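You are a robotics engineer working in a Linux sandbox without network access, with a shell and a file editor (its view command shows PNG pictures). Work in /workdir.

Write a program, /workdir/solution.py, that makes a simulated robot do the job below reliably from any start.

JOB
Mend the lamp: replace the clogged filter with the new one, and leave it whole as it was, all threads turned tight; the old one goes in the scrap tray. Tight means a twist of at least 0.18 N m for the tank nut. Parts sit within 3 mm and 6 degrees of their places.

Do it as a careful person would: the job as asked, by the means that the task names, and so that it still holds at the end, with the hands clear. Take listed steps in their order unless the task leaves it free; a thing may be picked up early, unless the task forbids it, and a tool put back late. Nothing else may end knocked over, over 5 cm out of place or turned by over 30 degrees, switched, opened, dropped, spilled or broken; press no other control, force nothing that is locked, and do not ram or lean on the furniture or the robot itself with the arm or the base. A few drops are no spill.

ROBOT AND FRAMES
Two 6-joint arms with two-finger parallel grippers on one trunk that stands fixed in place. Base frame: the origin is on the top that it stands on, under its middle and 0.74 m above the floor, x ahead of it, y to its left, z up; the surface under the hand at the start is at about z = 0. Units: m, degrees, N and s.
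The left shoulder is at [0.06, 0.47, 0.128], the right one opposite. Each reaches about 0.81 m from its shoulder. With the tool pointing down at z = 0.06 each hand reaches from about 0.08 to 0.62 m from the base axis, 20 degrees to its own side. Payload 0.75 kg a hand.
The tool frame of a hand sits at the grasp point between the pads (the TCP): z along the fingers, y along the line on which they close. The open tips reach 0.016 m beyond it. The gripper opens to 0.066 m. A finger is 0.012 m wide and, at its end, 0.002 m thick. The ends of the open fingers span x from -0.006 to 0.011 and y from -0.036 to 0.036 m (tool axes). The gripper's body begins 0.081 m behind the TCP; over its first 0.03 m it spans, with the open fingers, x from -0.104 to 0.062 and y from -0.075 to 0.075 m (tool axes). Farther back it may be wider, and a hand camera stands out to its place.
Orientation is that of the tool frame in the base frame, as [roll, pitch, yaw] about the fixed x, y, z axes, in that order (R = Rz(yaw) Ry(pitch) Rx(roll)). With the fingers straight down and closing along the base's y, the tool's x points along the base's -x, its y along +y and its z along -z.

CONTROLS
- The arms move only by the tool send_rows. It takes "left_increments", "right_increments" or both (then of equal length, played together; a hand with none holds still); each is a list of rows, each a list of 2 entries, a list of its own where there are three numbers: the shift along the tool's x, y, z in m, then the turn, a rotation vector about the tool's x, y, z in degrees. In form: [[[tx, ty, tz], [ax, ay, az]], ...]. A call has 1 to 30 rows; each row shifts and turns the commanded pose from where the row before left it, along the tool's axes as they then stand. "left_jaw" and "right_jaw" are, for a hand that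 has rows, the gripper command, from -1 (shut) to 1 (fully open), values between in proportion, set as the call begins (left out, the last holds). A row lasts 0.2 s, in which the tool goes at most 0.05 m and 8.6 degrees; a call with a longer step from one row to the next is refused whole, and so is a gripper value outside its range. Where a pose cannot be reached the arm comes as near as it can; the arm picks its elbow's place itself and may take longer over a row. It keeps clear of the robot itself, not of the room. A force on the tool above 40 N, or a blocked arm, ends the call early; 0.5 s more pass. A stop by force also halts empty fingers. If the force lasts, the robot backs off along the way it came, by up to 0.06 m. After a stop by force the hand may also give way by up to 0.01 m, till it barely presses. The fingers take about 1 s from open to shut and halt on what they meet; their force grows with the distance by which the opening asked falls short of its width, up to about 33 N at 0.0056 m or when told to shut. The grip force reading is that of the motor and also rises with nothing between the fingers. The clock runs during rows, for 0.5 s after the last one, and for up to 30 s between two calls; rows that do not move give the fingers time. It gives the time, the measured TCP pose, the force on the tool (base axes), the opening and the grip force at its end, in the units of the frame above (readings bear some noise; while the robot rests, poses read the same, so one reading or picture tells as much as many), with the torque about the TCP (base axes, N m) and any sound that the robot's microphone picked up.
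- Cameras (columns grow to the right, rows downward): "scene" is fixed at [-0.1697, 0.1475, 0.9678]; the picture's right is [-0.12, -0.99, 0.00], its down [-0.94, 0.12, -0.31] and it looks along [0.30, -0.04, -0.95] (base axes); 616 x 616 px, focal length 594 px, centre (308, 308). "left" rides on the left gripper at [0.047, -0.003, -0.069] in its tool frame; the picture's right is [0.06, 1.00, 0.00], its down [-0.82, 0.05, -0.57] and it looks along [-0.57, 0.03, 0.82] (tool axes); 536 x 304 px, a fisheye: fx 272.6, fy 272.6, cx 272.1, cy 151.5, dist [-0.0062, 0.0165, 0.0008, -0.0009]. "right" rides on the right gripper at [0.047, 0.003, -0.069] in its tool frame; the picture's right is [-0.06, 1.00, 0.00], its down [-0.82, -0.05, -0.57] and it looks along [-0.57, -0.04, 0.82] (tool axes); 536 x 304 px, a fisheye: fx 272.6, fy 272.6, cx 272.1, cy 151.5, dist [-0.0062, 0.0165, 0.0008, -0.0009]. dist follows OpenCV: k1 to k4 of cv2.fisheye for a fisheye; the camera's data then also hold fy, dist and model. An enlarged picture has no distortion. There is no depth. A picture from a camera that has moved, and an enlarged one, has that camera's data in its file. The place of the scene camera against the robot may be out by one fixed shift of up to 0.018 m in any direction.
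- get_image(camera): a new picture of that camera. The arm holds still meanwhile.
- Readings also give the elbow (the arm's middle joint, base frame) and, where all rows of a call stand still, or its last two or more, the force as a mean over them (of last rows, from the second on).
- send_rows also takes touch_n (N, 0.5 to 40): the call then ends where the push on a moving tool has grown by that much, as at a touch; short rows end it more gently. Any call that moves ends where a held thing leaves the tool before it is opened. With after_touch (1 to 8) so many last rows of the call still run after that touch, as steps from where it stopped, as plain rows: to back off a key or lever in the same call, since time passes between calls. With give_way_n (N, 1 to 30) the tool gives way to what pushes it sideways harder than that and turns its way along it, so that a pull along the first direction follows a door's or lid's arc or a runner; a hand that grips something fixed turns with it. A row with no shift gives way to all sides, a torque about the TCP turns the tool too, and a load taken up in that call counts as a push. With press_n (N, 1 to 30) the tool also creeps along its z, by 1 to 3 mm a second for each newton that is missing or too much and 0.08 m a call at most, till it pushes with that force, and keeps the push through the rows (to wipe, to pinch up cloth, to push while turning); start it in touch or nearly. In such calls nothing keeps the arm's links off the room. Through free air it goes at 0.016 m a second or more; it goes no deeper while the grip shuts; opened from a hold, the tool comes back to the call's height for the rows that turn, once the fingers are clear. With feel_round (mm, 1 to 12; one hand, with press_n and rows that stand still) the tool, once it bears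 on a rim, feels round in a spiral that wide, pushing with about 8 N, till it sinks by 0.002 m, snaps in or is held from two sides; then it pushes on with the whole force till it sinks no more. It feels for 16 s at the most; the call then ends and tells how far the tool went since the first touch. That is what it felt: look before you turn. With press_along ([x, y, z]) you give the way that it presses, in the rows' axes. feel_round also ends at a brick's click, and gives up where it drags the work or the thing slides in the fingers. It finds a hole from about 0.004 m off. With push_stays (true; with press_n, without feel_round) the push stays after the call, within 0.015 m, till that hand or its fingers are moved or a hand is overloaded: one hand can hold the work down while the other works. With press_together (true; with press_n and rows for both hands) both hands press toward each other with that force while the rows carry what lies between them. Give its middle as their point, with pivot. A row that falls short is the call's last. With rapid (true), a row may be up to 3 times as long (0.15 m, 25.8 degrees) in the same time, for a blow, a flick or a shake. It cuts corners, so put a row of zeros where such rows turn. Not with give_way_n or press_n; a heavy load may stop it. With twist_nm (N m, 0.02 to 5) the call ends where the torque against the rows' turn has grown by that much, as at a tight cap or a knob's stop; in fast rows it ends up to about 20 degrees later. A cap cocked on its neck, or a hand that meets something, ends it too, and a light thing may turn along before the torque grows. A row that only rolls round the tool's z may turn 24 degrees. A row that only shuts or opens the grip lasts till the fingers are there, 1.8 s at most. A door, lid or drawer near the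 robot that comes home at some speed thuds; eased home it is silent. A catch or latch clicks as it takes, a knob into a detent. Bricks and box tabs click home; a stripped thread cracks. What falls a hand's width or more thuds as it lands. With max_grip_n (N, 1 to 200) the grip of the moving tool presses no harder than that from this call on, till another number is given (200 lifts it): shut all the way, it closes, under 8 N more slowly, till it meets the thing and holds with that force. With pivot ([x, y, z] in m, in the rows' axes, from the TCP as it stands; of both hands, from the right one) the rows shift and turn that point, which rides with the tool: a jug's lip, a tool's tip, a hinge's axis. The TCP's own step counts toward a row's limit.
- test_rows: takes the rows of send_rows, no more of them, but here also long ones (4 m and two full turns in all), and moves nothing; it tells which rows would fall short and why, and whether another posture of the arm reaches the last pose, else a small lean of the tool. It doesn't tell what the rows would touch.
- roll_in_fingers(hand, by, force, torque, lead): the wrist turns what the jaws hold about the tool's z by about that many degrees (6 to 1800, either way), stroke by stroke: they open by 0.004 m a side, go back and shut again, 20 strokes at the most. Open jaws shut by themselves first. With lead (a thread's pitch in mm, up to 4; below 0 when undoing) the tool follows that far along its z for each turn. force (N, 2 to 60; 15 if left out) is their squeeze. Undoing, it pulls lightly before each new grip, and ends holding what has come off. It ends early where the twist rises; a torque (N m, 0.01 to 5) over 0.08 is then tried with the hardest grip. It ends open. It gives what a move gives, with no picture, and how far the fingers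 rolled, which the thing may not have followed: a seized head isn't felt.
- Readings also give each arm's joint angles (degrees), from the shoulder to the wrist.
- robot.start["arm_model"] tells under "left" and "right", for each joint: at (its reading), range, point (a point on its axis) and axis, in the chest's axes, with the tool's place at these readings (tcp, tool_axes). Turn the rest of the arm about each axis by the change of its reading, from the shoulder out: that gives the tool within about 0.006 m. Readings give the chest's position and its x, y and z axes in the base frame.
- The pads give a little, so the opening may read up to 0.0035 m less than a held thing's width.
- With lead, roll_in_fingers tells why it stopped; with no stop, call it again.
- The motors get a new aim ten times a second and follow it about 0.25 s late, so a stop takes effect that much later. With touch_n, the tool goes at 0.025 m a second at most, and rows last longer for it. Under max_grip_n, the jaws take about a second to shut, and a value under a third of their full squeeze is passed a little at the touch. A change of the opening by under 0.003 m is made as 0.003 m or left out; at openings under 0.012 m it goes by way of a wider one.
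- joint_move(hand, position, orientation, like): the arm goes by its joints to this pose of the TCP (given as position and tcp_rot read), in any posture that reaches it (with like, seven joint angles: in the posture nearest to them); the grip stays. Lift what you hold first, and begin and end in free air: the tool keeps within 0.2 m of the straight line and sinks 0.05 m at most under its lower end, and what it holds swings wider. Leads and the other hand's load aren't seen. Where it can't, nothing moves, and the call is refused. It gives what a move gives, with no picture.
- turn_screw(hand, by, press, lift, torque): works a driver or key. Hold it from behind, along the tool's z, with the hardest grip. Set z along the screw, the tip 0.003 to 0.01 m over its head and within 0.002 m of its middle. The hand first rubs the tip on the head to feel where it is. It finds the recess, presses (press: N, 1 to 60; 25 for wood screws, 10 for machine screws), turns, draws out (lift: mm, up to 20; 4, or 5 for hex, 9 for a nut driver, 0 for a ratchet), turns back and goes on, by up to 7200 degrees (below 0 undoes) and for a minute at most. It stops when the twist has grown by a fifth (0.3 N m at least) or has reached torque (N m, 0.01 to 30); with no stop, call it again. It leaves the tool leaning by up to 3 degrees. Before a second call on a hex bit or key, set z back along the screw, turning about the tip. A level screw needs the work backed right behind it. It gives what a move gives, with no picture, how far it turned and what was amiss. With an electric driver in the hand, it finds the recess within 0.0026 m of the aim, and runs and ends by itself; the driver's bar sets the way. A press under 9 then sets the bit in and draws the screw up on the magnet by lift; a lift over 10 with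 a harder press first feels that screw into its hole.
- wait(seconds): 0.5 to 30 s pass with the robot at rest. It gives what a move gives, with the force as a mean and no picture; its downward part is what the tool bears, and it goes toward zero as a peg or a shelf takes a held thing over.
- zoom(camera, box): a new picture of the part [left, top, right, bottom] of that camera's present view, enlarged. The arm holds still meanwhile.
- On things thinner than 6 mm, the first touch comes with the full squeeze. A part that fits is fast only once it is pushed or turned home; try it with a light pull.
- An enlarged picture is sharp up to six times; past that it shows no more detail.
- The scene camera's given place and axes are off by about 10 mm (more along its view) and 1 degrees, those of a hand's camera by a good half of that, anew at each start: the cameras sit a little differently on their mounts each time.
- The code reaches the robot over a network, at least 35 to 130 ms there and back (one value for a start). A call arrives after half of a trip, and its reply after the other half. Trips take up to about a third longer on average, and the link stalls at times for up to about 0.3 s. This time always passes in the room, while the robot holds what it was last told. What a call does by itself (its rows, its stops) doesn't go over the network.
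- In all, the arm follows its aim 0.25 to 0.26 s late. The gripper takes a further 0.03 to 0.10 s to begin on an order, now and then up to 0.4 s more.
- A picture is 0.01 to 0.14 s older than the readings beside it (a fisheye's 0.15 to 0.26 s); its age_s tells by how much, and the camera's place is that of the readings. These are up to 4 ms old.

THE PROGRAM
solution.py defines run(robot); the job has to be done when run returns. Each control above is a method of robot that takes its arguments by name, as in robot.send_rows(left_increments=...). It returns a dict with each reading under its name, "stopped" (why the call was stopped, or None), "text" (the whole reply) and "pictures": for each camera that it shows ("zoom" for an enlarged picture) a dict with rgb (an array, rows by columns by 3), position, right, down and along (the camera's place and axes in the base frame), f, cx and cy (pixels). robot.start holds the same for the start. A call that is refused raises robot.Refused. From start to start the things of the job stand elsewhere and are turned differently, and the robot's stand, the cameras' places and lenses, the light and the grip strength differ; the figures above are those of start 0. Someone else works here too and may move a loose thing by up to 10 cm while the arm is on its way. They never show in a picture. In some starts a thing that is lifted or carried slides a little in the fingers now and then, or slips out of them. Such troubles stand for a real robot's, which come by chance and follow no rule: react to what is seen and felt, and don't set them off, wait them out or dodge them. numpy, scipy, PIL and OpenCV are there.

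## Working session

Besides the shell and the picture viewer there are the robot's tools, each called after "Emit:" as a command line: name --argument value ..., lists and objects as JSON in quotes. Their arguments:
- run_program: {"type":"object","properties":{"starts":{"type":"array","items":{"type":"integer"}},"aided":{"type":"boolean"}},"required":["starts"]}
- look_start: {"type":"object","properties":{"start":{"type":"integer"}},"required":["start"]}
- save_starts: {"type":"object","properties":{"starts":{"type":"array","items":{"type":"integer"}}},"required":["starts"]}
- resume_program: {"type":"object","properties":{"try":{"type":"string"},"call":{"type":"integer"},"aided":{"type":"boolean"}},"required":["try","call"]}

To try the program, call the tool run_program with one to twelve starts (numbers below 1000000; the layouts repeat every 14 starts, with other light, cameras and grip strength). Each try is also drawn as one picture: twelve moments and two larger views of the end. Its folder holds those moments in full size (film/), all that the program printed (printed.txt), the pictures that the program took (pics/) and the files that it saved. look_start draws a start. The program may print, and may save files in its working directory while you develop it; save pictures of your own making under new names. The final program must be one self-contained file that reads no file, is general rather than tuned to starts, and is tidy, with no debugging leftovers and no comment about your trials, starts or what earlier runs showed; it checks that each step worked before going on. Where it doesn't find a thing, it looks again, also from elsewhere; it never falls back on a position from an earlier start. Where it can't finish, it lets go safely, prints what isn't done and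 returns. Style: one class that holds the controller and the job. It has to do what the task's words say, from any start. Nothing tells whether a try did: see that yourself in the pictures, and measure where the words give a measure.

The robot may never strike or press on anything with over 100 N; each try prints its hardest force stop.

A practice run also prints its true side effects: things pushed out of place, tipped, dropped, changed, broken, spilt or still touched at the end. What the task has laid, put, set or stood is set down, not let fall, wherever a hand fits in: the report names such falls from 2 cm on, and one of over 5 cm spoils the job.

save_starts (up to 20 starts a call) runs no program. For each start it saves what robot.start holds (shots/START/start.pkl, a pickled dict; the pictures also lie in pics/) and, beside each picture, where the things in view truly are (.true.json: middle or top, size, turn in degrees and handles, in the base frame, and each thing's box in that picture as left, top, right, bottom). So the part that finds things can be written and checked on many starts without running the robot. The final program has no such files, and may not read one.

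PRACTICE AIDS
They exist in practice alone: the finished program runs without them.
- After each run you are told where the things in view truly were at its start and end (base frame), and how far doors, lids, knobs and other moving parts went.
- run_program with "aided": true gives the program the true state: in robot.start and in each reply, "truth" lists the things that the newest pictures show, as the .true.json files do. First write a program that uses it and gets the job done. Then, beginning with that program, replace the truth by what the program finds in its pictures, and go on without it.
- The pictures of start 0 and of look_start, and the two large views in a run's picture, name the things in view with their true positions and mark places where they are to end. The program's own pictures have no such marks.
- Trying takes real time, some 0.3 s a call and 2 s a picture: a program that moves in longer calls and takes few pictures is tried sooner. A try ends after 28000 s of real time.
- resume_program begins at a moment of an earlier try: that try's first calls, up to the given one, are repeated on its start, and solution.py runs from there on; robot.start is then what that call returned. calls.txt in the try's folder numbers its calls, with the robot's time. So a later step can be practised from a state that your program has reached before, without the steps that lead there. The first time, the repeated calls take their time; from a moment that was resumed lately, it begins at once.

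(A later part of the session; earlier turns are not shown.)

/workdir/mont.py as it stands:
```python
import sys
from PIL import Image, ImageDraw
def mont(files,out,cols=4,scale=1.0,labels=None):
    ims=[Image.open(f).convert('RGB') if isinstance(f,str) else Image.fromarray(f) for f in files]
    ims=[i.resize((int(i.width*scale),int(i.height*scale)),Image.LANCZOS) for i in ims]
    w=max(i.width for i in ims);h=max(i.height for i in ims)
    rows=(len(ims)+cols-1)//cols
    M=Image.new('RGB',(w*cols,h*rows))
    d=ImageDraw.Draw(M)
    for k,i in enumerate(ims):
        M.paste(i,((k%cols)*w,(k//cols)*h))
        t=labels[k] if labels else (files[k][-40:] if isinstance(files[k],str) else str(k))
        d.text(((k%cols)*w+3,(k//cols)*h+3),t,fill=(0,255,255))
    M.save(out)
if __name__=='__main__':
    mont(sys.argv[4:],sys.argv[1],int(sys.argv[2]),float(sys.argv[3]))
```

Emit:
run_program --starts '[182,183,184,185,186,187,188,189,190,191,192,193]'

```text
start 182: the program ran to its end; ended at 1375 s after 1310 calls; force stops 0; side effects: none; picture: runs/058_start182/film.png
truly, at the start (base frame, m): carbide pot middle [0.166, -0.025, 0.064], turned -160.0 degrees; filter middle [0.009, 0.206, 0.021], turned -47.0 degrees; water tank middle [0.164, -0.02, 0.079], turned -160.0 degrees; tank nut middle [0.166, -0.025, 0.125], turned -160.0 degrees; scrap tray top [0.317, 0.166, 0.004], turned -103.0 degrees; carbide lamp leaflet middle [0.424, -0.16, 0.133], turned -83.0 degrees; scrap tray middle [0.317, 0.166, 0.011], turned -103.0 degrees; carbide lamp parts board middle [0.076, 0.23, 0.005], turned -83.0 degrees; carbide lamp parts board middle [0.134, -0.235, 0.005], turned -99.0 degrees
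truly, at the end (base frame, m): carbide pot middle [0.165, -0.026, 0.064], turned -159.0 degrees; filter middle [0.165, -0.026, 0.059], turned -122.0 degrees; filter cup middle [0.165, -0.027, 0.064], turned 126.0 degrees; water tank middle [0.163, -0.021, 0.079], turned -159.0 degrees; tank nut middle [0.165, -0.026, 0.125], turned -133.0 degrees; clogged filter middle [0.307, 0.158, 0.015], turned -89.0 degrees; scrap tray top [0.317, 0.166, 0.004], turned -103.0 degrees; carbide lamp parts board middle [0.076, 0.23, 0.005], turned -83.0 degrees; carbide lamp parts board middle [0.134, -0.235, 0.005], turned -99.0 degrees; scrap tray middle [0.317, 0.166, 0.011], turned -103.0 degrees; carbide lamp leaflet middle [0.424, -0.16, 0.133], turned -83.0 degrees
Setback: the tank slipped out of the fingers.
The lamp is mended.

start 183: the program ran to its end; ended at 1420 s after 1262 calls; force stops 0; side effects: none; picture: runs/058_start183/film.png
truly, at the start (base frame, m): carbide pot middle [0.172, -0.031, 0.064], turned -85.0 degrees; filter middle [0.145, 0.126, 0.019], turned -49.0 degrees; water tank middle [0.166, -0.031, 0.079], turned -85.0 degrees; tank nut middle [0.172, -0.031, 0.125], turned -85.0 degrees; scrap tray top [0.321, 0.165, 0.004], turned -101.0 degrees; carbide lamp leaflet middle [0.394, -0.153, 0.133], turned -79.0 degrees; scrap tray middle [0.321, 0.165, 0.011], turned -101.0 degrees; carbide lamp parts board middle [0.099, 0.245, 0.005], turned -93.0 degrees; carbide lamp parts board middle [0.099, -0.254, 0.005], turned -101.0 degrees
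truly, at the end (base frame, m): carbide pot middle [0.171, -0.031, 0.064], turned -85.0 degrees; filter middle [0.171, -0.032, 0.059], turned -58.0 degrees; filter cup middle [0.171, -0.031, 0.064], turned -125.0 degrees; water tank middle [0.166, -0.032, 0.079], turned -85.0 degrees; tank nut middle [0.171, -0.031, 0.125], turned 37.0 degrees; clogged filter middle [0.314, 0.159, 0.015], turned -8.0 degrees; scrap tray top [0.321, 0.165, 0.004], turned -101.0 degrees; carbide lamp parts board middle [0.099, -0.254, 0.005], turned -101.0 degrees; carbide lamp parts board middle [0.099, 0.245, 0.005], turned -93.0 degrees; carbide lamp leaflet middle [0.394, -0.153, 0.133], turned -79.0 degrees; scrap tray middle [0.321, 0.165, 0.011], turned -101.0 degrees
Setback: the cup is not where it was.
The lamp is mended.

start 184: the program ran to its end; ended at 1394 s after 1306 calls; force stops 0; side effects: none; picture: runs/058_start184/film.png
truly, at the start (base frame, m): carbide pot middle [0.171, 0.02, 0.064], turned -95.0 degrees; filter middle [0.085, 0.22, 0.021], turned -28.0 degrees; water tank middle [0.166, 0.02, 0.079], turned -95.0 degrees; tank nut middle [0.171, 0.02, 0.125], turned -95.0 degrees; scrap tray top [0.301, 0.19, 0.004], turned -79.0 degrees; carbide lamp leaflet middle [0.429, -0.185, 0.133], turned -92.0 degrees; scrap tray middle [0.301, 0.19, 0.011], turned -79.0 degrees; carbide lamp parts board middle [0.046, -0.203, 0.005], turned -86.0 degrees; carbide lamp parts board middle [0.066, 0.231, 0.005], turned -70.0 degrees
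truly, at the end (base frame, m): carbide pot middle [0.171, 0.019, 0.064], turned -97.0 degrees; filter middle [0.172, 0.019, 0.059], turned 35.0 degrees; filter cup middle [0.172, 0.019, 0.064], turned -112.0 degrees; water tank middle [0.166, 0.02, 0.079], turned -95.0 degrees; tank nut middle [0.171, 0.019, 0.125], turned 37.0 degrees; clogged filter middle [0.292, 0.182, 0.015], turned -157.0 degrees; scrap tray top [0.301, 0.19, 0.004], turned -79.0 degrees; carbide lamp parts board middle [0.066, 0.231, 0.005], turned -70.0 degrees; carbide lamp parts board middle [0.046, -0.203, 0.005], turned -86.0 degrees; scrap tray middle [0.301, 0.19, 0.011], turned -79.0 degrees; carbide lamp leaflet middle [0.429, -0.185, 0.133], turned -92.0 degrees
The lamp is mended.

start 185: the program ran to its end; ended at 1220 s after 1149 calls; force stops 0; side effects: none; picture: runs/058_start185/film.png
truly, at the start (base frame, m): carbide pot middle [0.136, 0.006, 0.064], turned -82.0 degrees; filter middle [0.092, 0.194, 0.021], turned -60.0 degrees; water tank middle [0.131, 0.005, 0.079], turned -82.0 degrees; tank nut middle [0.136, 0.006, 0.125], turned -82.0 degrees; scrap tray top [0.319, 0.258, 0.004], turned -82.0 degrees; scrap tray middle [0.319, 0.258, 0.011], turned -82.0 degrees; carbide lamp parts board middle [0.101, 0.226, 0.005], turned -98.0 degrees
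truly, at the end (base frame, m): carbide pot middle [0.138, 0.006, 0.064], turned -82.0 degrees; filter middle [0.137, 0.006, 0.059], turned -57.0 degrees; filter cup middle [0.137, 0.006, 0.064], turned -82.0 degrees; water tank middle [0.132, 0.005, 0.079], turned -82.0 degrees; tank nut middle [0.138, 0.006, 0.125], turned 61.0 degrees; clogged filter middle [0.312, 0.251, 0.015], turned -76.0 degrees; scrap tray top [0.319, 0.258, 0.004], turned -82.0 degrees; carbide lamp parts board middle [0.101, 0.226, 0.005], turned -98.0 degrees; carbide lamp parts board middle [0.095, -0.187, 0.005], turned -85.0 degrees; scrap tray middle [0.319, 0.258, 0.011], turned -82.0 degrees; carbide lamp leaflet middle [0.424, -0.09, 0.133], turned -83.0 degrees
The lamp is mended.

start 186: the program ran to its end; ended at 1381 s after 1290 calls; force stops 0; side effects: none; picture: runs/058_start186/film.png
truly, at the start (base frame, m): carbide pot middle [0.169, 0.006, 0.064], turned -22.0 degrees; filter middle [0.053, 0.131, 0.018], turned 35.0 degrees; water tank middle [0.167, 0.001, 0.079], turned -22.0 degrees; tank nut middle [0.169, 0.006, 0.125], turned -22.0 degrees; scrap tray top [0.32, 0.18, 0.004], turned -104.0 degrees; carbide lamp leaflet middle [0.369, -0.144, 0.133], turned -93.0 degrees; scrap tray middle [0.32, 0.18, 0.011], turned -104.0 degrees; carbide lamp parts board middle [0.085, 0.25, 0.005], turned -90.0 degrees; carbide lamp parts board middle [0.092, -0.25, 0.005], turned -91.0 degrees
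truly, at the end (base frame, m): carbide pot middle [0.169, 0.007, 0.064], turned -23.0 degrees; filter middle [0.169, 0.007, 0.059], turned -118.0 degrees; filter cup middle [0.169, 0.007, 0.064], turned -24.0 degrees; water tank middle [0.167, 0.002, 0.079], turned -22.0 degrees; tank nut middle [0.169, 0.007, 0.125], turned -1.0 degrees; clogged filter middle [0.31, 0.178, 0.015], turned 40.0 degrees; scrap tray top [0.32, 0.18, 0.004], turned -104.0 degrees; carbide lamp parts board middle [0.085, 0.25, 0.005], turned -90.0 degrees; carbide lamp parts board middle [0.092, -0.25, 0.005], turned -91.0 degrees; carbide lamp leaflet middle [0.369, -0.144, 0.133], turned -93.0 degrees; scrap tray middle [0.32, 0.18, 0.011], turned -104.0 degrees
The lamp is mended.

start 187: the program ran to its end; ended at 1322 s after 1285 calls; force stops 0; side effects: none; picture: runs/058_start187/film.png
truly, at the start (base frame, m): carbide pot middle [0.156, -0.057, 0.064], turned -87.0 degrees; filter middle [0.013, 0.145, 0.021], turned 134.0 degrees; water tank middle [0.151, -0.057, 0.079], turned -87.0 degrees; tank nut middle [0.156, -0.057, 0.125], turned -87.0 degrees; scrap tray top [0.246, 0.193, 0.004], turned -89.0 degrees; carbide lamp leaflet middle [0.328, -0.187, 0.133], turned -88.0 degrees; scrap tray middle [0.246, 0.193, 0.011], turned -89.0 degrees; carbide lamp parts board middle [0.06, -0.242, 0.005], turned -86.0 degrees; carbide lamp parts board middle [0.017, 0.2, 0.005], turned -86.0 degrees
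truly, at the end (base frame, m): carbide pot middle [0.155, -0.057, 0.064], turned -85.0 degrees; filter middle [0.155, -0.056, 0.059], turned 136.0 degrees; filter cup middle [0.155, -0.056, 0.064], turned -84.0 degrees; water tank middle [0.15, -0.057, 0.079], turned -87.0 degrees; tank nut middle [0.155, -0.057, 0.125], turned 48.0 degrees; clogged filter middle [0.249, 0.192, 0.015], turned -52.0 degrees; scrap tray top [0.246, 0.193, 0.004], turned -89.0 degrees; carbide lamp parts board middle [0.06, -0.242, 0.005], turned -86.0 degrees; carbide lamp parts board middle [0.017, 0.2, 0.005], turned -86.0 degrees; carbide lamp leaflet middle [0.328, -0.187, 0.133], turned -88.0 degrees; scrap tray middle [0.246, 0.193, 0.011], turned -89.0 degrees
The lamp is mended.

start 188: the program ran to its end; ended at 1460 s after 1351 calls; force stops 0; side effects: none; picture: runs/058_start188/film.png
truly, at the start (base frame, m): carbide pot middle [0.199, -0.015, 0.064], turned -84.0 degrees; filter middle [0.079, 0.167, 0.021], turned 167.0 degrees; water tank middle [0.194, -0.016, 0.079], turned -84.0 degrees; tank nut middle [0.199, -0.015, 0.125], turned -84.0 degrees; scrap tray top [0.285, 0.246, 0.004], turned -96.0 degrees; carbide lamp leaflet middle [0.404, -0.136, 0.133], turned -97.0 degrees; scrap tray middle [0.285, 0.246, 0.011], turned -96.0 degrees; carbide lamp parts board middle [0.1, -0.213, 0.005], turned -102.0 degrees; carbide lamp parts board middle [0.064, 0.215, 0.005], turned -100.0 degrees
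truly, at the end (base frame, m): carbide pot middle [0.198, -0.015, 0.064], turned -86.0 degrees; filter middle [0.198, -0.016, 0.059], turned -106.0 degrees; filter cup middle [0.198, -0.016, 0.064], turned -82.0 degrees; water tank middle [0.193, -0.016, 0.079], turned -86.0 degrees; tank nut middle [0.198, -0.015, 0.125], turned 49.0 degrees; clogged filter middle [0.278, 0.246, 0.015], turned 6.0 degrees; scrap tray top [0.285, 0.246, 0.004], turned -96.0 degrees; carbide lamp parts board middle [0.064, 0.215, 0.005], turned -100.0 degrees; carbide lamp parts board middle [0.1, -0.213, 0.005], turned -102.0 degrees; scrap tray middle [0.285, 0.246, 0.011], turned -96.0 degrees; carbide lamp leaflet middle [0.404, -0.136, 0.133], turned -97.0 degrees
Setback: the tank slipped out of the fingers.
The lamp is mended.

start 189: the program ran to its end; ended at 1255 s after 1200 calls; force stops 0; side effects: none; picture: runs/058_start189/film.png
truly, at the start (base frame, m): carbide pot middle [0.189, -0.047, 0.064], turned -95.0 degrees; filter middle [0.038, 0.173, 0.021], turned -8.0 degrees; water tank middle [0.183, -0.047, 0.079], turned -95.0 degrees; tank nut middle [0.189, -0.047, 0.125], turned -95.0 degrees; scrap tray top [0.314, 0.174, 0.004], turned -81.0 degrees; carbide lamp leaflet middle [0.437, -0.142, 0.133], turned -85.0 degrees; scrap tray middle [0.314, 0.174, 0.011], turned -81.0 degrees; carbide lamp parts board middle [0.136, -0.23, 0.005], turned -85.0 degrees; carbide lamp parts board middle [0.066, 0.231, 0.005], turned -110.0 degrees
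truly, at the end (base frame, m): carbide pot middle [0.187, -0.046, 0.064], turned -91.0 degrees; filter middle [0.188, -0.046, 0.059], turned -100.0 degrees; filter cup middle [0.188, -0.046, 0.064], turned -92.0 degrees; water tank middle [0.183, -0.045, 0.079], turned -95.0 degrees; tank nut middle [0.187, -0.046, 0.125], turned -84.0 degrees; clogged filter middle [0.317, 0.184, 0.015], turned 10.0 degrees; scrap tray top [0.314, 0.174, 0.004], turned -81.0 degrees; carbide lamp parts board middle [0.066, 0.231, 0.005], turned -110.0 degrees; carbide lamp parts board middle [0.136, -0.23, 0.005], turned -85.0 degrees; scrap tray middle [0.314, 0.174, 0.011], turned -81.0 degrees; carbide lamp leaflet middle [0.437, -0.142, 0.133], turned -85.0 degrees
The lamp is mended.

start 190: the program ran to its end; ended at 1686 s after 1514 calls; force stops 0; side effects: none; picture: runs/058_start190/film.png
truly, at the start (base frame, m): carbide pot middle [0.199, 0.018, 0.064], turned -25.0 degrees; filter middle [0.028, 0.198, 0.021], turned 174.0 degrees; water tank middle [0.197, 0.013, 0.079], turned -25.0 degrees; tank nut middle [0.199, 0.018, 0.125], turned -25.0 degrees; scrap tray top [0.293, 0.214, 0.004], turned -88.0 degrees; scrap tray middle [0.293, 0.214, 0.011], turned -88.0 degrees; carbide lamp parts board middle [0.069, 0.243, 0.005], turned -100.0 degrees; carbide lamp parts board middle [0.13, -0.243, 0.005], turned -100.0 degrees; carbide lamp leaflet middle [0.433, -0.138, 0.133], turned -83.0 degrees
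truly, at the end (base frame, m): carbide pot middle [0.198, 0.017, 0.064], turned -24.0 degrees; filter middle [0.198, 0.017, 0.059], turned -100.0 degrees; filter cup middle [0.198, 0.016, 0.064], turned -29.0 degrees; water tank middle [0.196, 0.012, 0.079], turned -24.0 degrees; tank nut middle [0.198, 0.017, 0.125], turned 98.0 degrees; clogged filter middle [0.299, 0.221, 0.015], turned -110.0 degrees; scrap tray top [0.293, 0.213, 0.004], turned -88.0 degrees; carbide lamp parts board middle [0.069, 0.243, 0.005], turned -100.0 degrees; carbide lamp parts board middle [0.13, -0.243, 0.005], turned -100.0 degrees; scrap tray middle [0.293, 0.213, 0.011], turned -88.0 degrees; carbide lamp leaflet middle [0.433, -0.138, 0.133], turned -83.0 degrees
The lamp is mended.

start 191: the program ran to its end; ended at 1398 s after 1379 calls; force stops 0; side effects: none; picture: runs/058_start191/film.png
truly, at the start (base frame, m): carbide pot middle [0.133, -0.014, 0.064], turned -68.0 degrees; filter middle [0.105, 0.133, 0.021], turned 114.0 degrees; water tank middle [0.128, -0.016, 0.079], turned -68.0 degrees; tank nut middle [0.133, -0.014, 0.125], turned -68.0 degrees; scrap tray top [0.314, 0.204, 0.004], turned -109.0 degrees; carbide lamp leaflet middle [0.418, -0.173, 0.133], turned -86.0 degrees; scrap tray middle [0.314, 0.204, 0.011], turned -109.0 degrees; carbide lamp parts board middle [0.146, -0.23, 0.005], turned -99.0 degrees; carbide lamp parts board middle [0.088, 0.2, 0.005], turned -78.0 degrees
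truly, at the end (base frame, m): carbide pot middle [0.133, -0.015, 0.064], turned -69.0 degrees; filter middle [0.132, -0.014, 0.059], turned 112.0 degrees; filter cup middle [0.132, -0.014, 0.064], turned -67.0 degrees; water tank middle [0.128, -0.017, 0.079], turned -68.0 degrees; tank nut middle [0.133, -0.015, 0.125], turned -58.0 degrees; clogged filter middle [0.322, 0.204, 0.015], turned -89.0 degrees; scrap tray top [0.315, 0.203, 0.004], turned -109.0 degrees; carbide lamp parts board middle [0.088, 0.2, 0.005], turned -78.0 degrees; carbide lamp parts board middle [0.146, -0.23, 0.005], turned -99.0 degrees; scrap tray middle [0.315, 0.203, 0.011], turned -109.0 degrees; carbide lamp leaflet middle [0.418, -0.173, 0.133], turned -86.0 degrees
The lamp is mended.

start 192: the program ran to its end; ended at 635 s after 562 calls; force stops 0; side effects: none; picture: runs/058_start192/film.png
truly, at the start (base frame, m): carbide pot middle [0.175, 0.055, 0.064], turned -62.0 degrees; filter middle [0.004, 0.246, 0.021], turned 142.0 degrees; water tank middle [0.17, 0.053, 0.079], turned -62.0 degrees; tank nut middle [0.175, 0.055, 0.125], turned -62.0 degrees; scrap tray top [0.298, 0.208, 0.004], turned -99.0 degrees; scrap tray middle [0.298, 0.208, 0.011], turned -99.0 degrees; carbide lamp leaflet middle [0.389, -0.145, 0.133], turned -81.0 degrees
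truly, at the end (base frame, m): carbide pot middle [0.174, 0.054, 0.064], turned -59.0 degrees; filter middle [0.004, 0.246, 0.021], turned 142.0 degrees; water tank middle [0.17, 0.052, 0.079], turned -59.0 degrees; tank nut middle [0.173, 0.05, 0.133], turned -163.0 degrees; scrap tray top [0.298, 0.208, 0.004], turned -99.0 degrees; carbide lamp parts board middle [0.072, 0.247, 0.005], turned -89.0 degrees; carbide lamp parts board middle [0.073, -0.208, 0.005], turned -110.0 degrees; scrap tray middle [0.298, 0.208, 0.011], turned -99.0 degrees; carbide lamp leaflet middle [0.389, -0.145, 0.133], turned -81.0 degrees
Setback: the right hand does not get to the nut.
Setback: the nut is not where it was.
Setback: the nut is not where it was.
Setback: the nut is not where it was.
Setback: the nut is not where it was.
Setback: the nut is not where it was.
Not done: take the nut off; take the tank off; take the cup off; lay the clogged filter in the scrap tray; put the new filter on; put the cup back; put the tank

start 193: the program ran to its end; ended at 1206 s after 1217 calls; force stops 0; side effects: none; picture: runs/058_start193/film.png
truly, at the start (base frame, m): carbide pot middle [0.115, -0.058, 0.064], turned -102.0 degrees; filter middle [0.148, 0.139, 0.021], turned -145.0 degrees; water tank middle [0.11, -0.057, 0.079], turned -102.0 degrees; tank nut middle [0.115, -0.058, 0.125], turned -102.0 degrees; scrap tray top [0.349, 0.203, 0.004], turned -119.0 degrees; scrap tray middle [0.349, 0.203, 0.011], turned -119.0 degrees; carbide lamp leaflet middle [0.488, -0.143, 0.133], turned -83.0 degrees; carbide lamp parts board middle [0.196, -0.254, 0.005], turned -98.0 degrees; carbide lamp parts board middle [0.107, 0.21, 0.005], turned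 -89.0 degrees
truly, at the end (base frame, m): carbide pot middle [0.115, -0.058, 0.064], turned -101.0 degrees; filter middle [0.115, -0.058, 0.059], turned -144.0 degrees; filter cup middle [0.115, -0.058, 0.064], turned -99.0 degrees; water tank middle [0.11, -0.057, 0.079], turned -102.0 degrees; tank nut middle [0.115, -0.058, 0.125], turned -86.0 degrees; clogged filter middle [0.348, 0.202, 0.015], turned -128.0 degrees; scrap tray top [0.349, 0.203, 0.004], turned -119.0 degrees; carbide lamp parts board middle [0.107, 0.21, 0.005], turned -89.0 degrees; carbide lamp parts board middle [0.196, -0.254, 0.005], turned -98.0 degrees; scrap tray middle [0.349, 0.203, 0.011], turned -119.0 degrees; carbide lamp leaflet middle [0.488, -0.143, 0.133], turned -83.0 degrees
The lamp is mended.
```

```bash
cd /workdir; n=$(grep -n "Setback" runs/058_start192/log.txt | head -1 | cut -d: -f1); sed -n "$((n-75)),$((n+22))p" runs/058_start192/log.txt | cut -c1-170
```

```text
   miss [-0.1  0.3 -1.7] 1.01
277 stroke r p [170.   64.2 143.4] F [ 1.2 13.9 12.4] Tz -0.08 w 26.5 g 29 122.1 -0.07 
282 n59 track r | 0.61 [168.6  63.   -2. ] t[0.1 0.1] | 0.70 [169.3  63.2 120.5] t[0.2 0. ]
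   miss [-1.2 -0.5 -4.2] 0.6
285 n60 track r | 0.61 [168.6  63.   -1.9] t[0.2 0.1] | 0.73 [169.3  63.2 120.5] t[ 0.3 -0. ]
   miss [-1.3 -1.  -1. ] 0.67
288 n61 track r | 0.60 [168.7  63.   -2.2] t[0.1 0.1] | 0.71 [169.3  63.1 120.2] t[ 0.2 -0. ]
   miss [ 0.7  1.5 -1.1] 1.32
291 n62 track r | 0.61 [168.7  63.1  -2. ] t[0.1 0.1] | 0.73 [169.4  63.2 120.4] t[ 0.3 -0. ]
   miss [-0.4 -0.2 -1. ] 0.76
294 stroke r p [169.7  63.7 143. ] F [ 2.2  9.2 14.8] Tz -0.05 w 26.2 g 29 122.42 -0.05 
299 n63 track r | 0.61 [168.5  63.3  -1.9] t[0.2 0.1] | 0.72 [169.2  63.4 120.9] t[0.2 0. ]
   miss [-0.9 -0.2 -1.1] 0.55
302 n64 track r | 0.62 [168.5  63.4  -2.3] t[0.1 0.1] | 0.72 [169.1  63.5 120.7] t[ 0.2 -0. ]
   miss [ 0.9  0.7 -1.4] 1.09
305 n65 track r | 0.60 [168.5  63.2  -2. ] t[0.1 0.1] | 0.72 [169.1  63.3 120.8] t[ 0.2 -0. ]
   miss [-1.4 -0.4 -0.9] 0.65
308 n66 track r | 0.60 [168.5  63.   -2.2] t[0.2 0.1] | 0.74 [169.3  63.  120.7] t[ 0.3 -0.1]
   miss [0.4 0.3 0.4] 1.16
311 stroke r p [169.1  61.9 142.1] F [ 0.1  5.4 10.7] Tz -0.03 w 26.2 g 29 122.93 -0.03 
316 n67 track r | 0.66 [167.6  64.2  -2.2] t[ 0.4 -0.1] | 0.74 [168.7  63.3 121.2] t[ 0.4 -0.1]
   miss [-0.2  1.9  0.1] 1.23
319 n68 track r | 0.53 [168.   62.6  -1.8] t[0.1 0.5] | 0.71 [168.6  62.8 121.2] t[0.2 0.3]
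   miss [-0.4 -0.8  0.4] 0.99
322 n69 track r | 0.54 [168.1  63.1  -1.9] t[0.1 0.5] | 0.73 [168.7  63.2 121.3] t[0.3 0.1]
   miss [-0.1 -0.2 -0.5] 0.85
325 stroke r p [169.   63.4 143.8] F [ 3.2 16.5 17.3] Tz -0.06 w 26.2 g 29 123.17 -0.06 
330 n70 track r | 0.54 [168.   62.6  -1.9] t[0.1 0.6] | 0.73 [168.7  62.9 121.5] t[0.4 0.1]
   miss [-0.3  0.2  2.7] 1.13
333 n71 track r | 0.54 [168.   62.7  -2. ] t[0.1 0.6] | 0.73 [168.7  63.  121.5] t[0.4 0.1]
   miss [-0.2 -0.1  3.1] 1.19
336 n72 track r | 0.54 [168.1  62.9  -2. ] t[0.2 0.5] | 0.73 [168.8  63.  121.5] t[0.4 0.1]
   miss [ 0.2 -0.3  0.3] 0.92
339 stroke r p [168.9  63.2 142.5] F [-2.4 -7.3  4. ] Tz -0.04 w 26.2 g 29 123.5 -0.04 
344 n73 track r | 0.54 [168.1  62.8  -2.4] t[0.1 0.5] | 0.74 [168.8  63.1 121.7] t[0.4 0.1]
   miss [ 0.1 -0.5  1. ] 1.21
347 stroke r p [168.7  62.7 142.2] F [ -1.1 -11.5   1.1] Tz -0.04 w 26.2 g 29 124.04 -0.04 
352 n74 track r | 0.53 [168.1  62.9  -1.9] t[0.1 0.4] | 0.71 [168.6  63.2 122.4] t[0.2 0.2]
   miss [-0.3 -0.6  1.8] 1.08
355 n75 track r | 0.66 [167.7  63.9  -2.4] t[ 0.3 -0.1] | 0.74 [168.5  63.3 122.3] t[ 0.4 -0.1]
   miss [-1.2  0.8 -0.5] 1.17
358 n76 track r | 0.55 [168.1  62.9  -2.4] t[0.1 0.5] | 0.73 [168.5  63.3 122.3] t[0.2 0.3]
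   miss [ 0.2 -1.1 -4.4] 0.33
361 n77 track r | 0.54 [168.2  62.8  -2. ] t[0.1 0.5] | 0.73 [168.6  63.2 122.4] t[0.2 0.3]
   miss [ 0.2 -1.4 -1.5] 0.34
364 n78 track r | 0.55 [168.1  62.9  -1.9] t[0.1 0.5] | 0.73 [168.5  63.2 122.4] t[0.3 0.3]
   miss [-0.2 -1.2 -1.3] 0.24
367 n79 track r | 0.66 [167.5  63.9  -2.3] t[ 0.4 -0.1] | 0.75 [168.4  63.2 122.3] t[ 0.4 -0.1]
   miss [ 0.4  1.5 -1.9] 1.39
370 n80 track r | 0.66 [167.7  63.9  -2.3] t[ 0.4 -0.1] | 0.75 [168.5  63.3 122.3] t[ 0.4 -0.2]
   miss [ 0.6  0.8 -1.9] 1.24
374 stroke r p [168.9  63.  138.4] F [ 1.9  7.1 11.4] Tz -0.02 w 26.2 g 29 124.65 -0.03 
377 n81 recognise l | 0.55 [156.7  56.9  -9.7] t[1.  0.6] lamp 0.95
378 n82 hold r | 0.76 [168.9  63.7 126.4] t[ 0.  -0.2] [0.1 0.1 0.3]
378 n83 w 0.47 0.76 [  0.5   0.1 128.5] [ 0.  -0.1]
379 n84 w 0.55 0.54 [  0.2   0.3 129.2] [-0.4 -0.4]
379   M [  0.2  -0.1 128.8] [-0.3 -0.6] [ 0.   0.1 -0. ] Fz -6 
382 n85 hold r | 0.78 [168.7  63.5 126.4] t[ 0.  -0.1] [0. 0. 0.]
382 n86 w 0.46 0.78 [  0.3  -0.1 128.7] [ 0.  -0.1]
383 n87 w 0.56 0.51 [ -0.   -0.1 129.2] [-0.3 -0.3]
383   M [  0.   -0.3 129.1] [-0.3 -0.4] [-0. -0. -0.] Fz -3 
388 n88 track r | 0.55 [168.   62.7  -1.6] t[0.1 0.5] | 0.73 [168.6  62.9 122.7] t[0.3 0.3]
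   miss [ 0.3 -3.2  1. ] 0.37
391 n89 track r | 0.55 [168.   62.9  -2. ] t[0.1 0.4] | 0.72 [168.6  62.9 122.3] t[0.2 0.2]
   miss [-0.6 -2.   1.3] 0.21
394 n90 track r | 0.65 [167.5  63.8  -2.4] t[ 0.4 -0.1] | 0.74 [168.5  63.  122.3] t[ 0.4 -0.1]
   miss [-0.   0.9  1.5] 1.45
397 n91 track r | 0.64 [167.4  64.   -2.3] t[ 0.4 -0.1] | 0.76 [168.5  63.  122.4] t[ 0.4 -0.2]
   miss [1.  0.2 0.6] 1.23
400 n92 track r | 0.66 [167.3  63.9  -2.2] t[ 0.4 -0.1] | 0.73 [168.5  63.  122.5] t[ 0.5 -0.1]
   miss [-1.2 -0.4 -0.9] 0.88
403 n93 track r | 0.65 [167.4  63.9  -2.2] t[ 0.4 -0.1] | 0.73 [168.5  63.1 122.5] t[ 0.4 -0.1]
   miss [-1.1 -0.4 -0.9] 0.86
406 n94 track r | 0.65 [167.2  63.7  -2.1] t[ 0.4 -0.1] | 0.73 [168.4  62.9 122.5] t[ 0.4 -0.1]
   miss [ 1.1  1.3 -1.5] 1.52
Setback: the right hand does not get to the nut.
407 RECOVER  [('left', array([182.2, 223.7, 136.6])), ('right', array([168.8,  63.9, 149. ]))]
416 n95 recognise l | 0.46 [180.4  54.   -3.3] t[ 0.3 -0.4] lamp 0.98
423 n96 recognise r | 0.46 [168.   63.8  -1.7] t[-0.2  0.2] lamp 0.98
427 n97 recognise l | 0.56 [156.9  57.3  -9.4] t[1.1 0.8] lamp 0.92
431 n98 track r | 0.53 [167.4  62.9  -2.3] t[0.2 0.4] | 0.68 [168.1  62.9 122.4] t[0.3 0.2]
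   miss [ 0.9 -3.2 -1.5] 0.63
434 n99 track r | 0.68 [166.8  64.   -2.2] t[ 0.4 -0.1] | 0.68 [168.   63.1 122.4] t[ 0.4 -0.1]
   miss [-1.1  1.5 -0.5] 2.12
437 n100 track r | 0.64 [167.3  63.9  -1.8] t[ 0.3 -0.1] | 0.71 [168.3  63.  122.8] t[ 0.4 -0.2]
   miss [ 0.8 -0.3 -2.4] 0.43
440 n101 track r | 0.54 [167.9  62.9  -2. ] t[0.1 0.4] | 0.71 [168.4  62.9 122.8] t[0.3 0.1]
   miss [ 0.3 -0.2 -2.4] 0.5
443 n102 track r | 0.54 [168.   62.8  -2.1] t[0.  0.4] | 0.72 [168.4  63.  122.5] t[0.3 0.1]
   miss [-0.4 -0.4 -1.3] 0.55
446 stroke r p [169.   62.  142.5] F [ -2.9 -12.1   2.4] Tz -0.04 w 26.2 g 29 124.64 -0.05 
449 n103 recognise l | 0.54 [156.8  57.1  -9. ] t[1. 0.] lamp 0.92
450 n104 hold r | 0.75 [168.5  61.4 123.3] t[-0.1 -0.8] [0.2 0.2 0.2]
450 n105 lost r | 0.39 [168.2  62.5  -2. ] t[-0. -0.] | 0.75 [168.5  61.4 123.3] t[-0.1 -0.8]
451 n106 w 0.58 0.57 [  0.1  -0.2 125.6] [-0.4 -1.4]
451   M [  0.1   0.1 125.6] [-0.3 -0.9] [-0.  -0.2 -0.2] Fz 6 
454 n107 hold r | 0.71 [168.6  60.8 123.4] t[-0.  -0.8] [0. 0. 0.]
454 n108 lost r | 0.37 [168.2  62.   -1.8] t[ 0. -0.] | 0.71 [168.6  60.8 123.4] t[-0.  -0.8]
```

```bash
cd /workdir && n=$(grep -n "n108 lost" runs/058_start192/log.txt | head -1 | cut -d: -f1); sed -n "$((n)),$((n+70))p" runs/058_start192/log.txt | cut -c1-150
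```

```text
454 n108 lost r | 0.37 [168.2  62.   -1.8] t[ 0. -0.] | 0.71 [168.6  60.8 123.4] t[-0.  -0.8]
455 n109 w 0.56 0.57 [  0.1  -0.8 125.6] [-0.3 -1.5]
455   M [  0.1  -0.5 125.6] [-0.3 -1.1] [ 0.1 -0.1 -0.1] Fz 0 
460 n110 track r | 0.67 [167.9  63.3  -2.3] t[ 0.3 -0.1] | 0.31 [167.2  65.8 119.9] t[ 0.3 -0.2]
   miss [-2.8  4.8 -0.3] 1.62
463 n111 track r | 0.55 [167.9  62.3  -2.2] t[0.2 0.5] | 0.27 [167.4  64.5 119.4] t[0.3 0.5]
Setback: the nut is not where it was.
463 RECOVER  [('left', array([182.5, 223.2, 135.7])), ('right', array([166.5,  64.7, 140.3]))]
472 n112 recognise l | 0.49 [181.4  53.1  -3.3] t[-0.1  0. ] lamp 0.9
479 n113 recognise r | 0.46 [167.9  63.3  -2.2] t[-0.   0.2] lamp 0.95
483 n114 recognise l | 0.58 [157.2  56.6  -9.4] t[1.1 0.7] lamp 0.97
487 n115 track r | 0.54 [167.6  62.5  -2. ] t[0.3 0.4] | 0.26 [165.2  61.9 120.8] t[0.3 0.4]
Setback: the nut is not where it was.
487 RECOVER  [('left', array([179.9, 222.1, 135. ])), ('right', array([167.8,  66.5, 162.1]))]
495 n116 recognise l | 0.48 [181.2  52.7  -3.7] t[-0.   0.2] lamp 0.91
502 n117 recognise r | 0.48 [168.1  63.6  -2. ] t[-0.1  0.2] lamp 0.98
506 n118 recognise l | 0.58 [156.7  56.5  -9.2] t[1.2 0.7] lamp 0.95
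510 n119 track r | 0.55 [167.7  62.6  -1.8] t[0.2 0.4] | 0.28 [167.   65.5 118.7] t[0.2 0.4]
Setback: the nut is not where it was.
510 RECOVER  [('left', array([182.1, 222. , 135.1])), ('right', array([166.6,  65.9, 166.4]))]
518 n120 recognise l | 0.50 [181.2  52.9  -3.4] t[-0.   0.2] lamp 0.93
525 n121 recognise r | 0.46 [168.1  63.6  -1.7] t[-0.1  0.1] lamp 0.93
529 n122 recognise l | 0.58 [157.1  56.7  -9.8] t[1.2 0.6] lamp 0.97
533 n123 track r | 0.55 [167.7  62.6  -1.7] t[0.2 0.4] | 0.29 [166.8  64.6 117. ] t[0.1 0.4]
Setback: the nut is not where it was.
533 RECOVER  [('left', array([181. , 222.3, 136. ])), ('right', array([168.2,  66.3, 168.3]))]
541 n124 recognise l | 0.47 [181.3  53.   -3.3] t[-0.1 -0. ] lamp 0.95
548 n125 recognise r | 0.47 [167.7  63.6  -1.7] t[0.  0.2] lamp 0.98
552 n126 recognise l | 0.57 [157.   56.8  -9.5] t[1.2 0.6] lamp 0.98
556 n127 track r | 0.54 [167.6  62.4  -2. ] t[0.3 0.5] | 0.30 [167.   65.8 119.4] t[0.3 0.5]
Setback: the nut is not where it was.
Not done: take the nut off; take the tank off; take the cup off; lay the clogged filter in the scrap tray; put the new filter on; put the cup back; pu
```

```bash
cd /workdir/runs/058_start192 && python3 ../../mont.py ../../m1.png 3 0.8 n084_* n087_* n109_* n110_* n114_* n115_*
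```

```text
(no output)
```

View /workdir/m1.png

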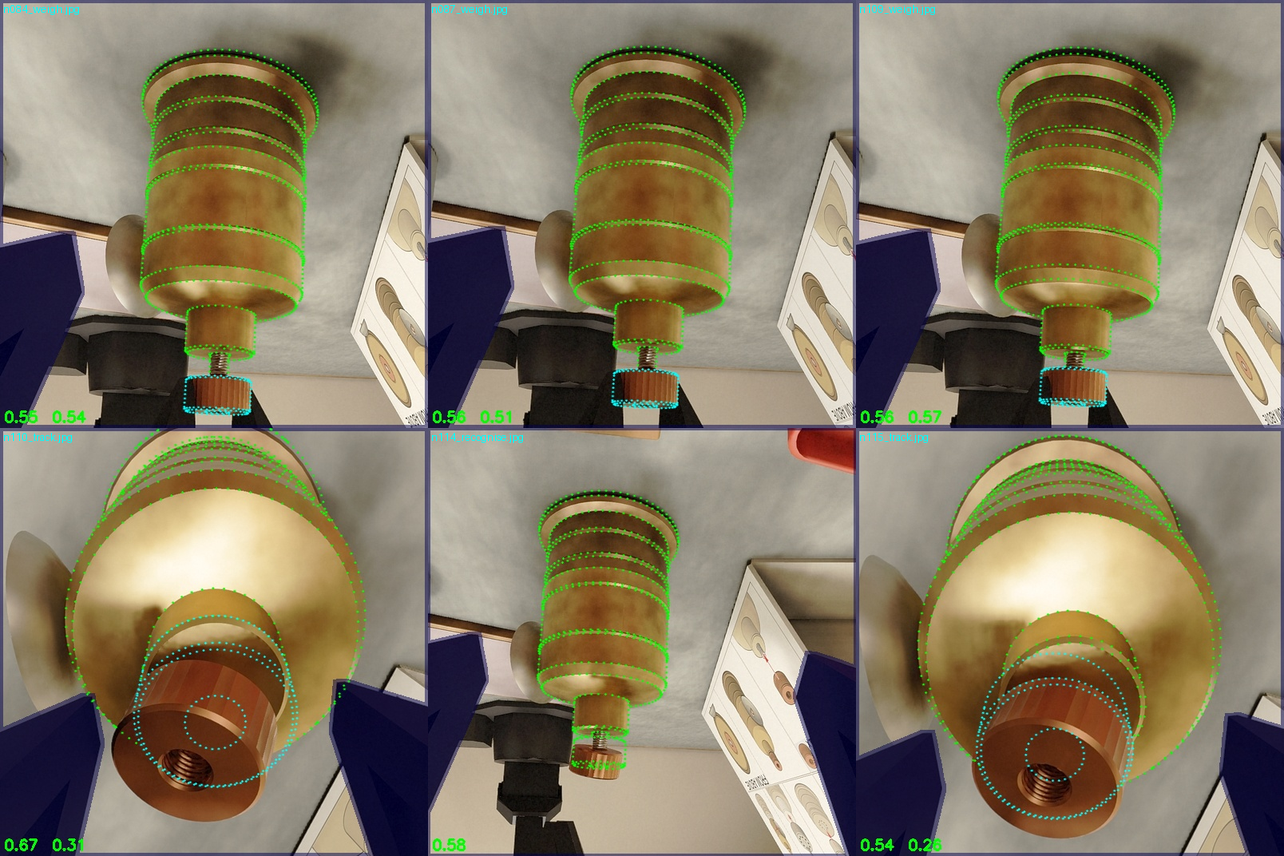

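```bash
cd /workdir && python3 - <<'E'
import glob,re
for d in sorted(glob.glob('runs/05[18]_*')):
    L=open(d+'/log.txt').read().split('DONE take the nut')[0].split('\n');out=[]
    for i,l in enumerate(L):
        if ' stroke ' in l and 'recognise' in L[i+1]:
            M=[x for x in L[i+1:i+12] if '   M [' in x][:2]
            g=lambda x:[[float(v) for v in b.split()] for b in re.findall(r'\[([^\]]*)\]',x)]
            if len(M)==2: a,b=g(M[0]),g(M[1]);out.append('%s: %.1f/%.1f>%.1f/%.1f'%(l.split()[-2],a[0][2],a[2][2],b[0][2],b[2][2]))
    print(d[-3:],' | '.join(out))
E
```

```text
161 124.36: 125.2/-0.1>126.7/0.2 | 124.7: 124.8/-0.2>131.9/-0.2
164 124.57: 125.4/-0.7>129.5/-0.6
168 124.31: 125.5/-0.5>129.5/-0.4
169 124.36: 125.5/-0.1>129.9/-0.1
170 124.21: 124.9/-0.1>124.8/1.8 | 124.56: 127.2/-0.1>131.3/-0.2
171 124.4: 124.8/-0.2>130.2/-0.2
172 124.37: 125.3/-0.3>129.8/-0.3
173 124.33: 125.3/-0.2>129.4/-0.2
174 124.34: 125.9/-0.1>134.0/-0.1
175 124.37: 125.3/-0.0>132.9/-0.2
176 124.5: 125.7/-0.1>131.2/-0.1
181 124.37: 125.2/-0.2>133.1/-0.1
182 124.29: 125.3/-0.2>127.8/-0.3
183 124.59: 125.4/-0.1>128.9/-0.3
184 124.59: 125.3/-0.2>129.1/-0.1
185 124.49: 125.3/-0.1>128.6/-0.3
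186 124.24: 125.4/-0.3>129.0/-0.2
187 124.34: 125.3/-0.2>128.2/-0.2
188 124.46: 125.5/-0.2>127.5/-0.2
189 124.43: 124.6/-0.1>127.4/-0.1
190 124.48: 125.7/-0.3>131.2/-0.3
191 124.21: 125.2/-0.3>126.8/0.2
192 124.65: 128.8/-0.0>129.1/-0.0 | 124.64: 125.6/-0.2>125.6/-0.1
193 124.38: 125.6/0.1>131.6/-0.0
```

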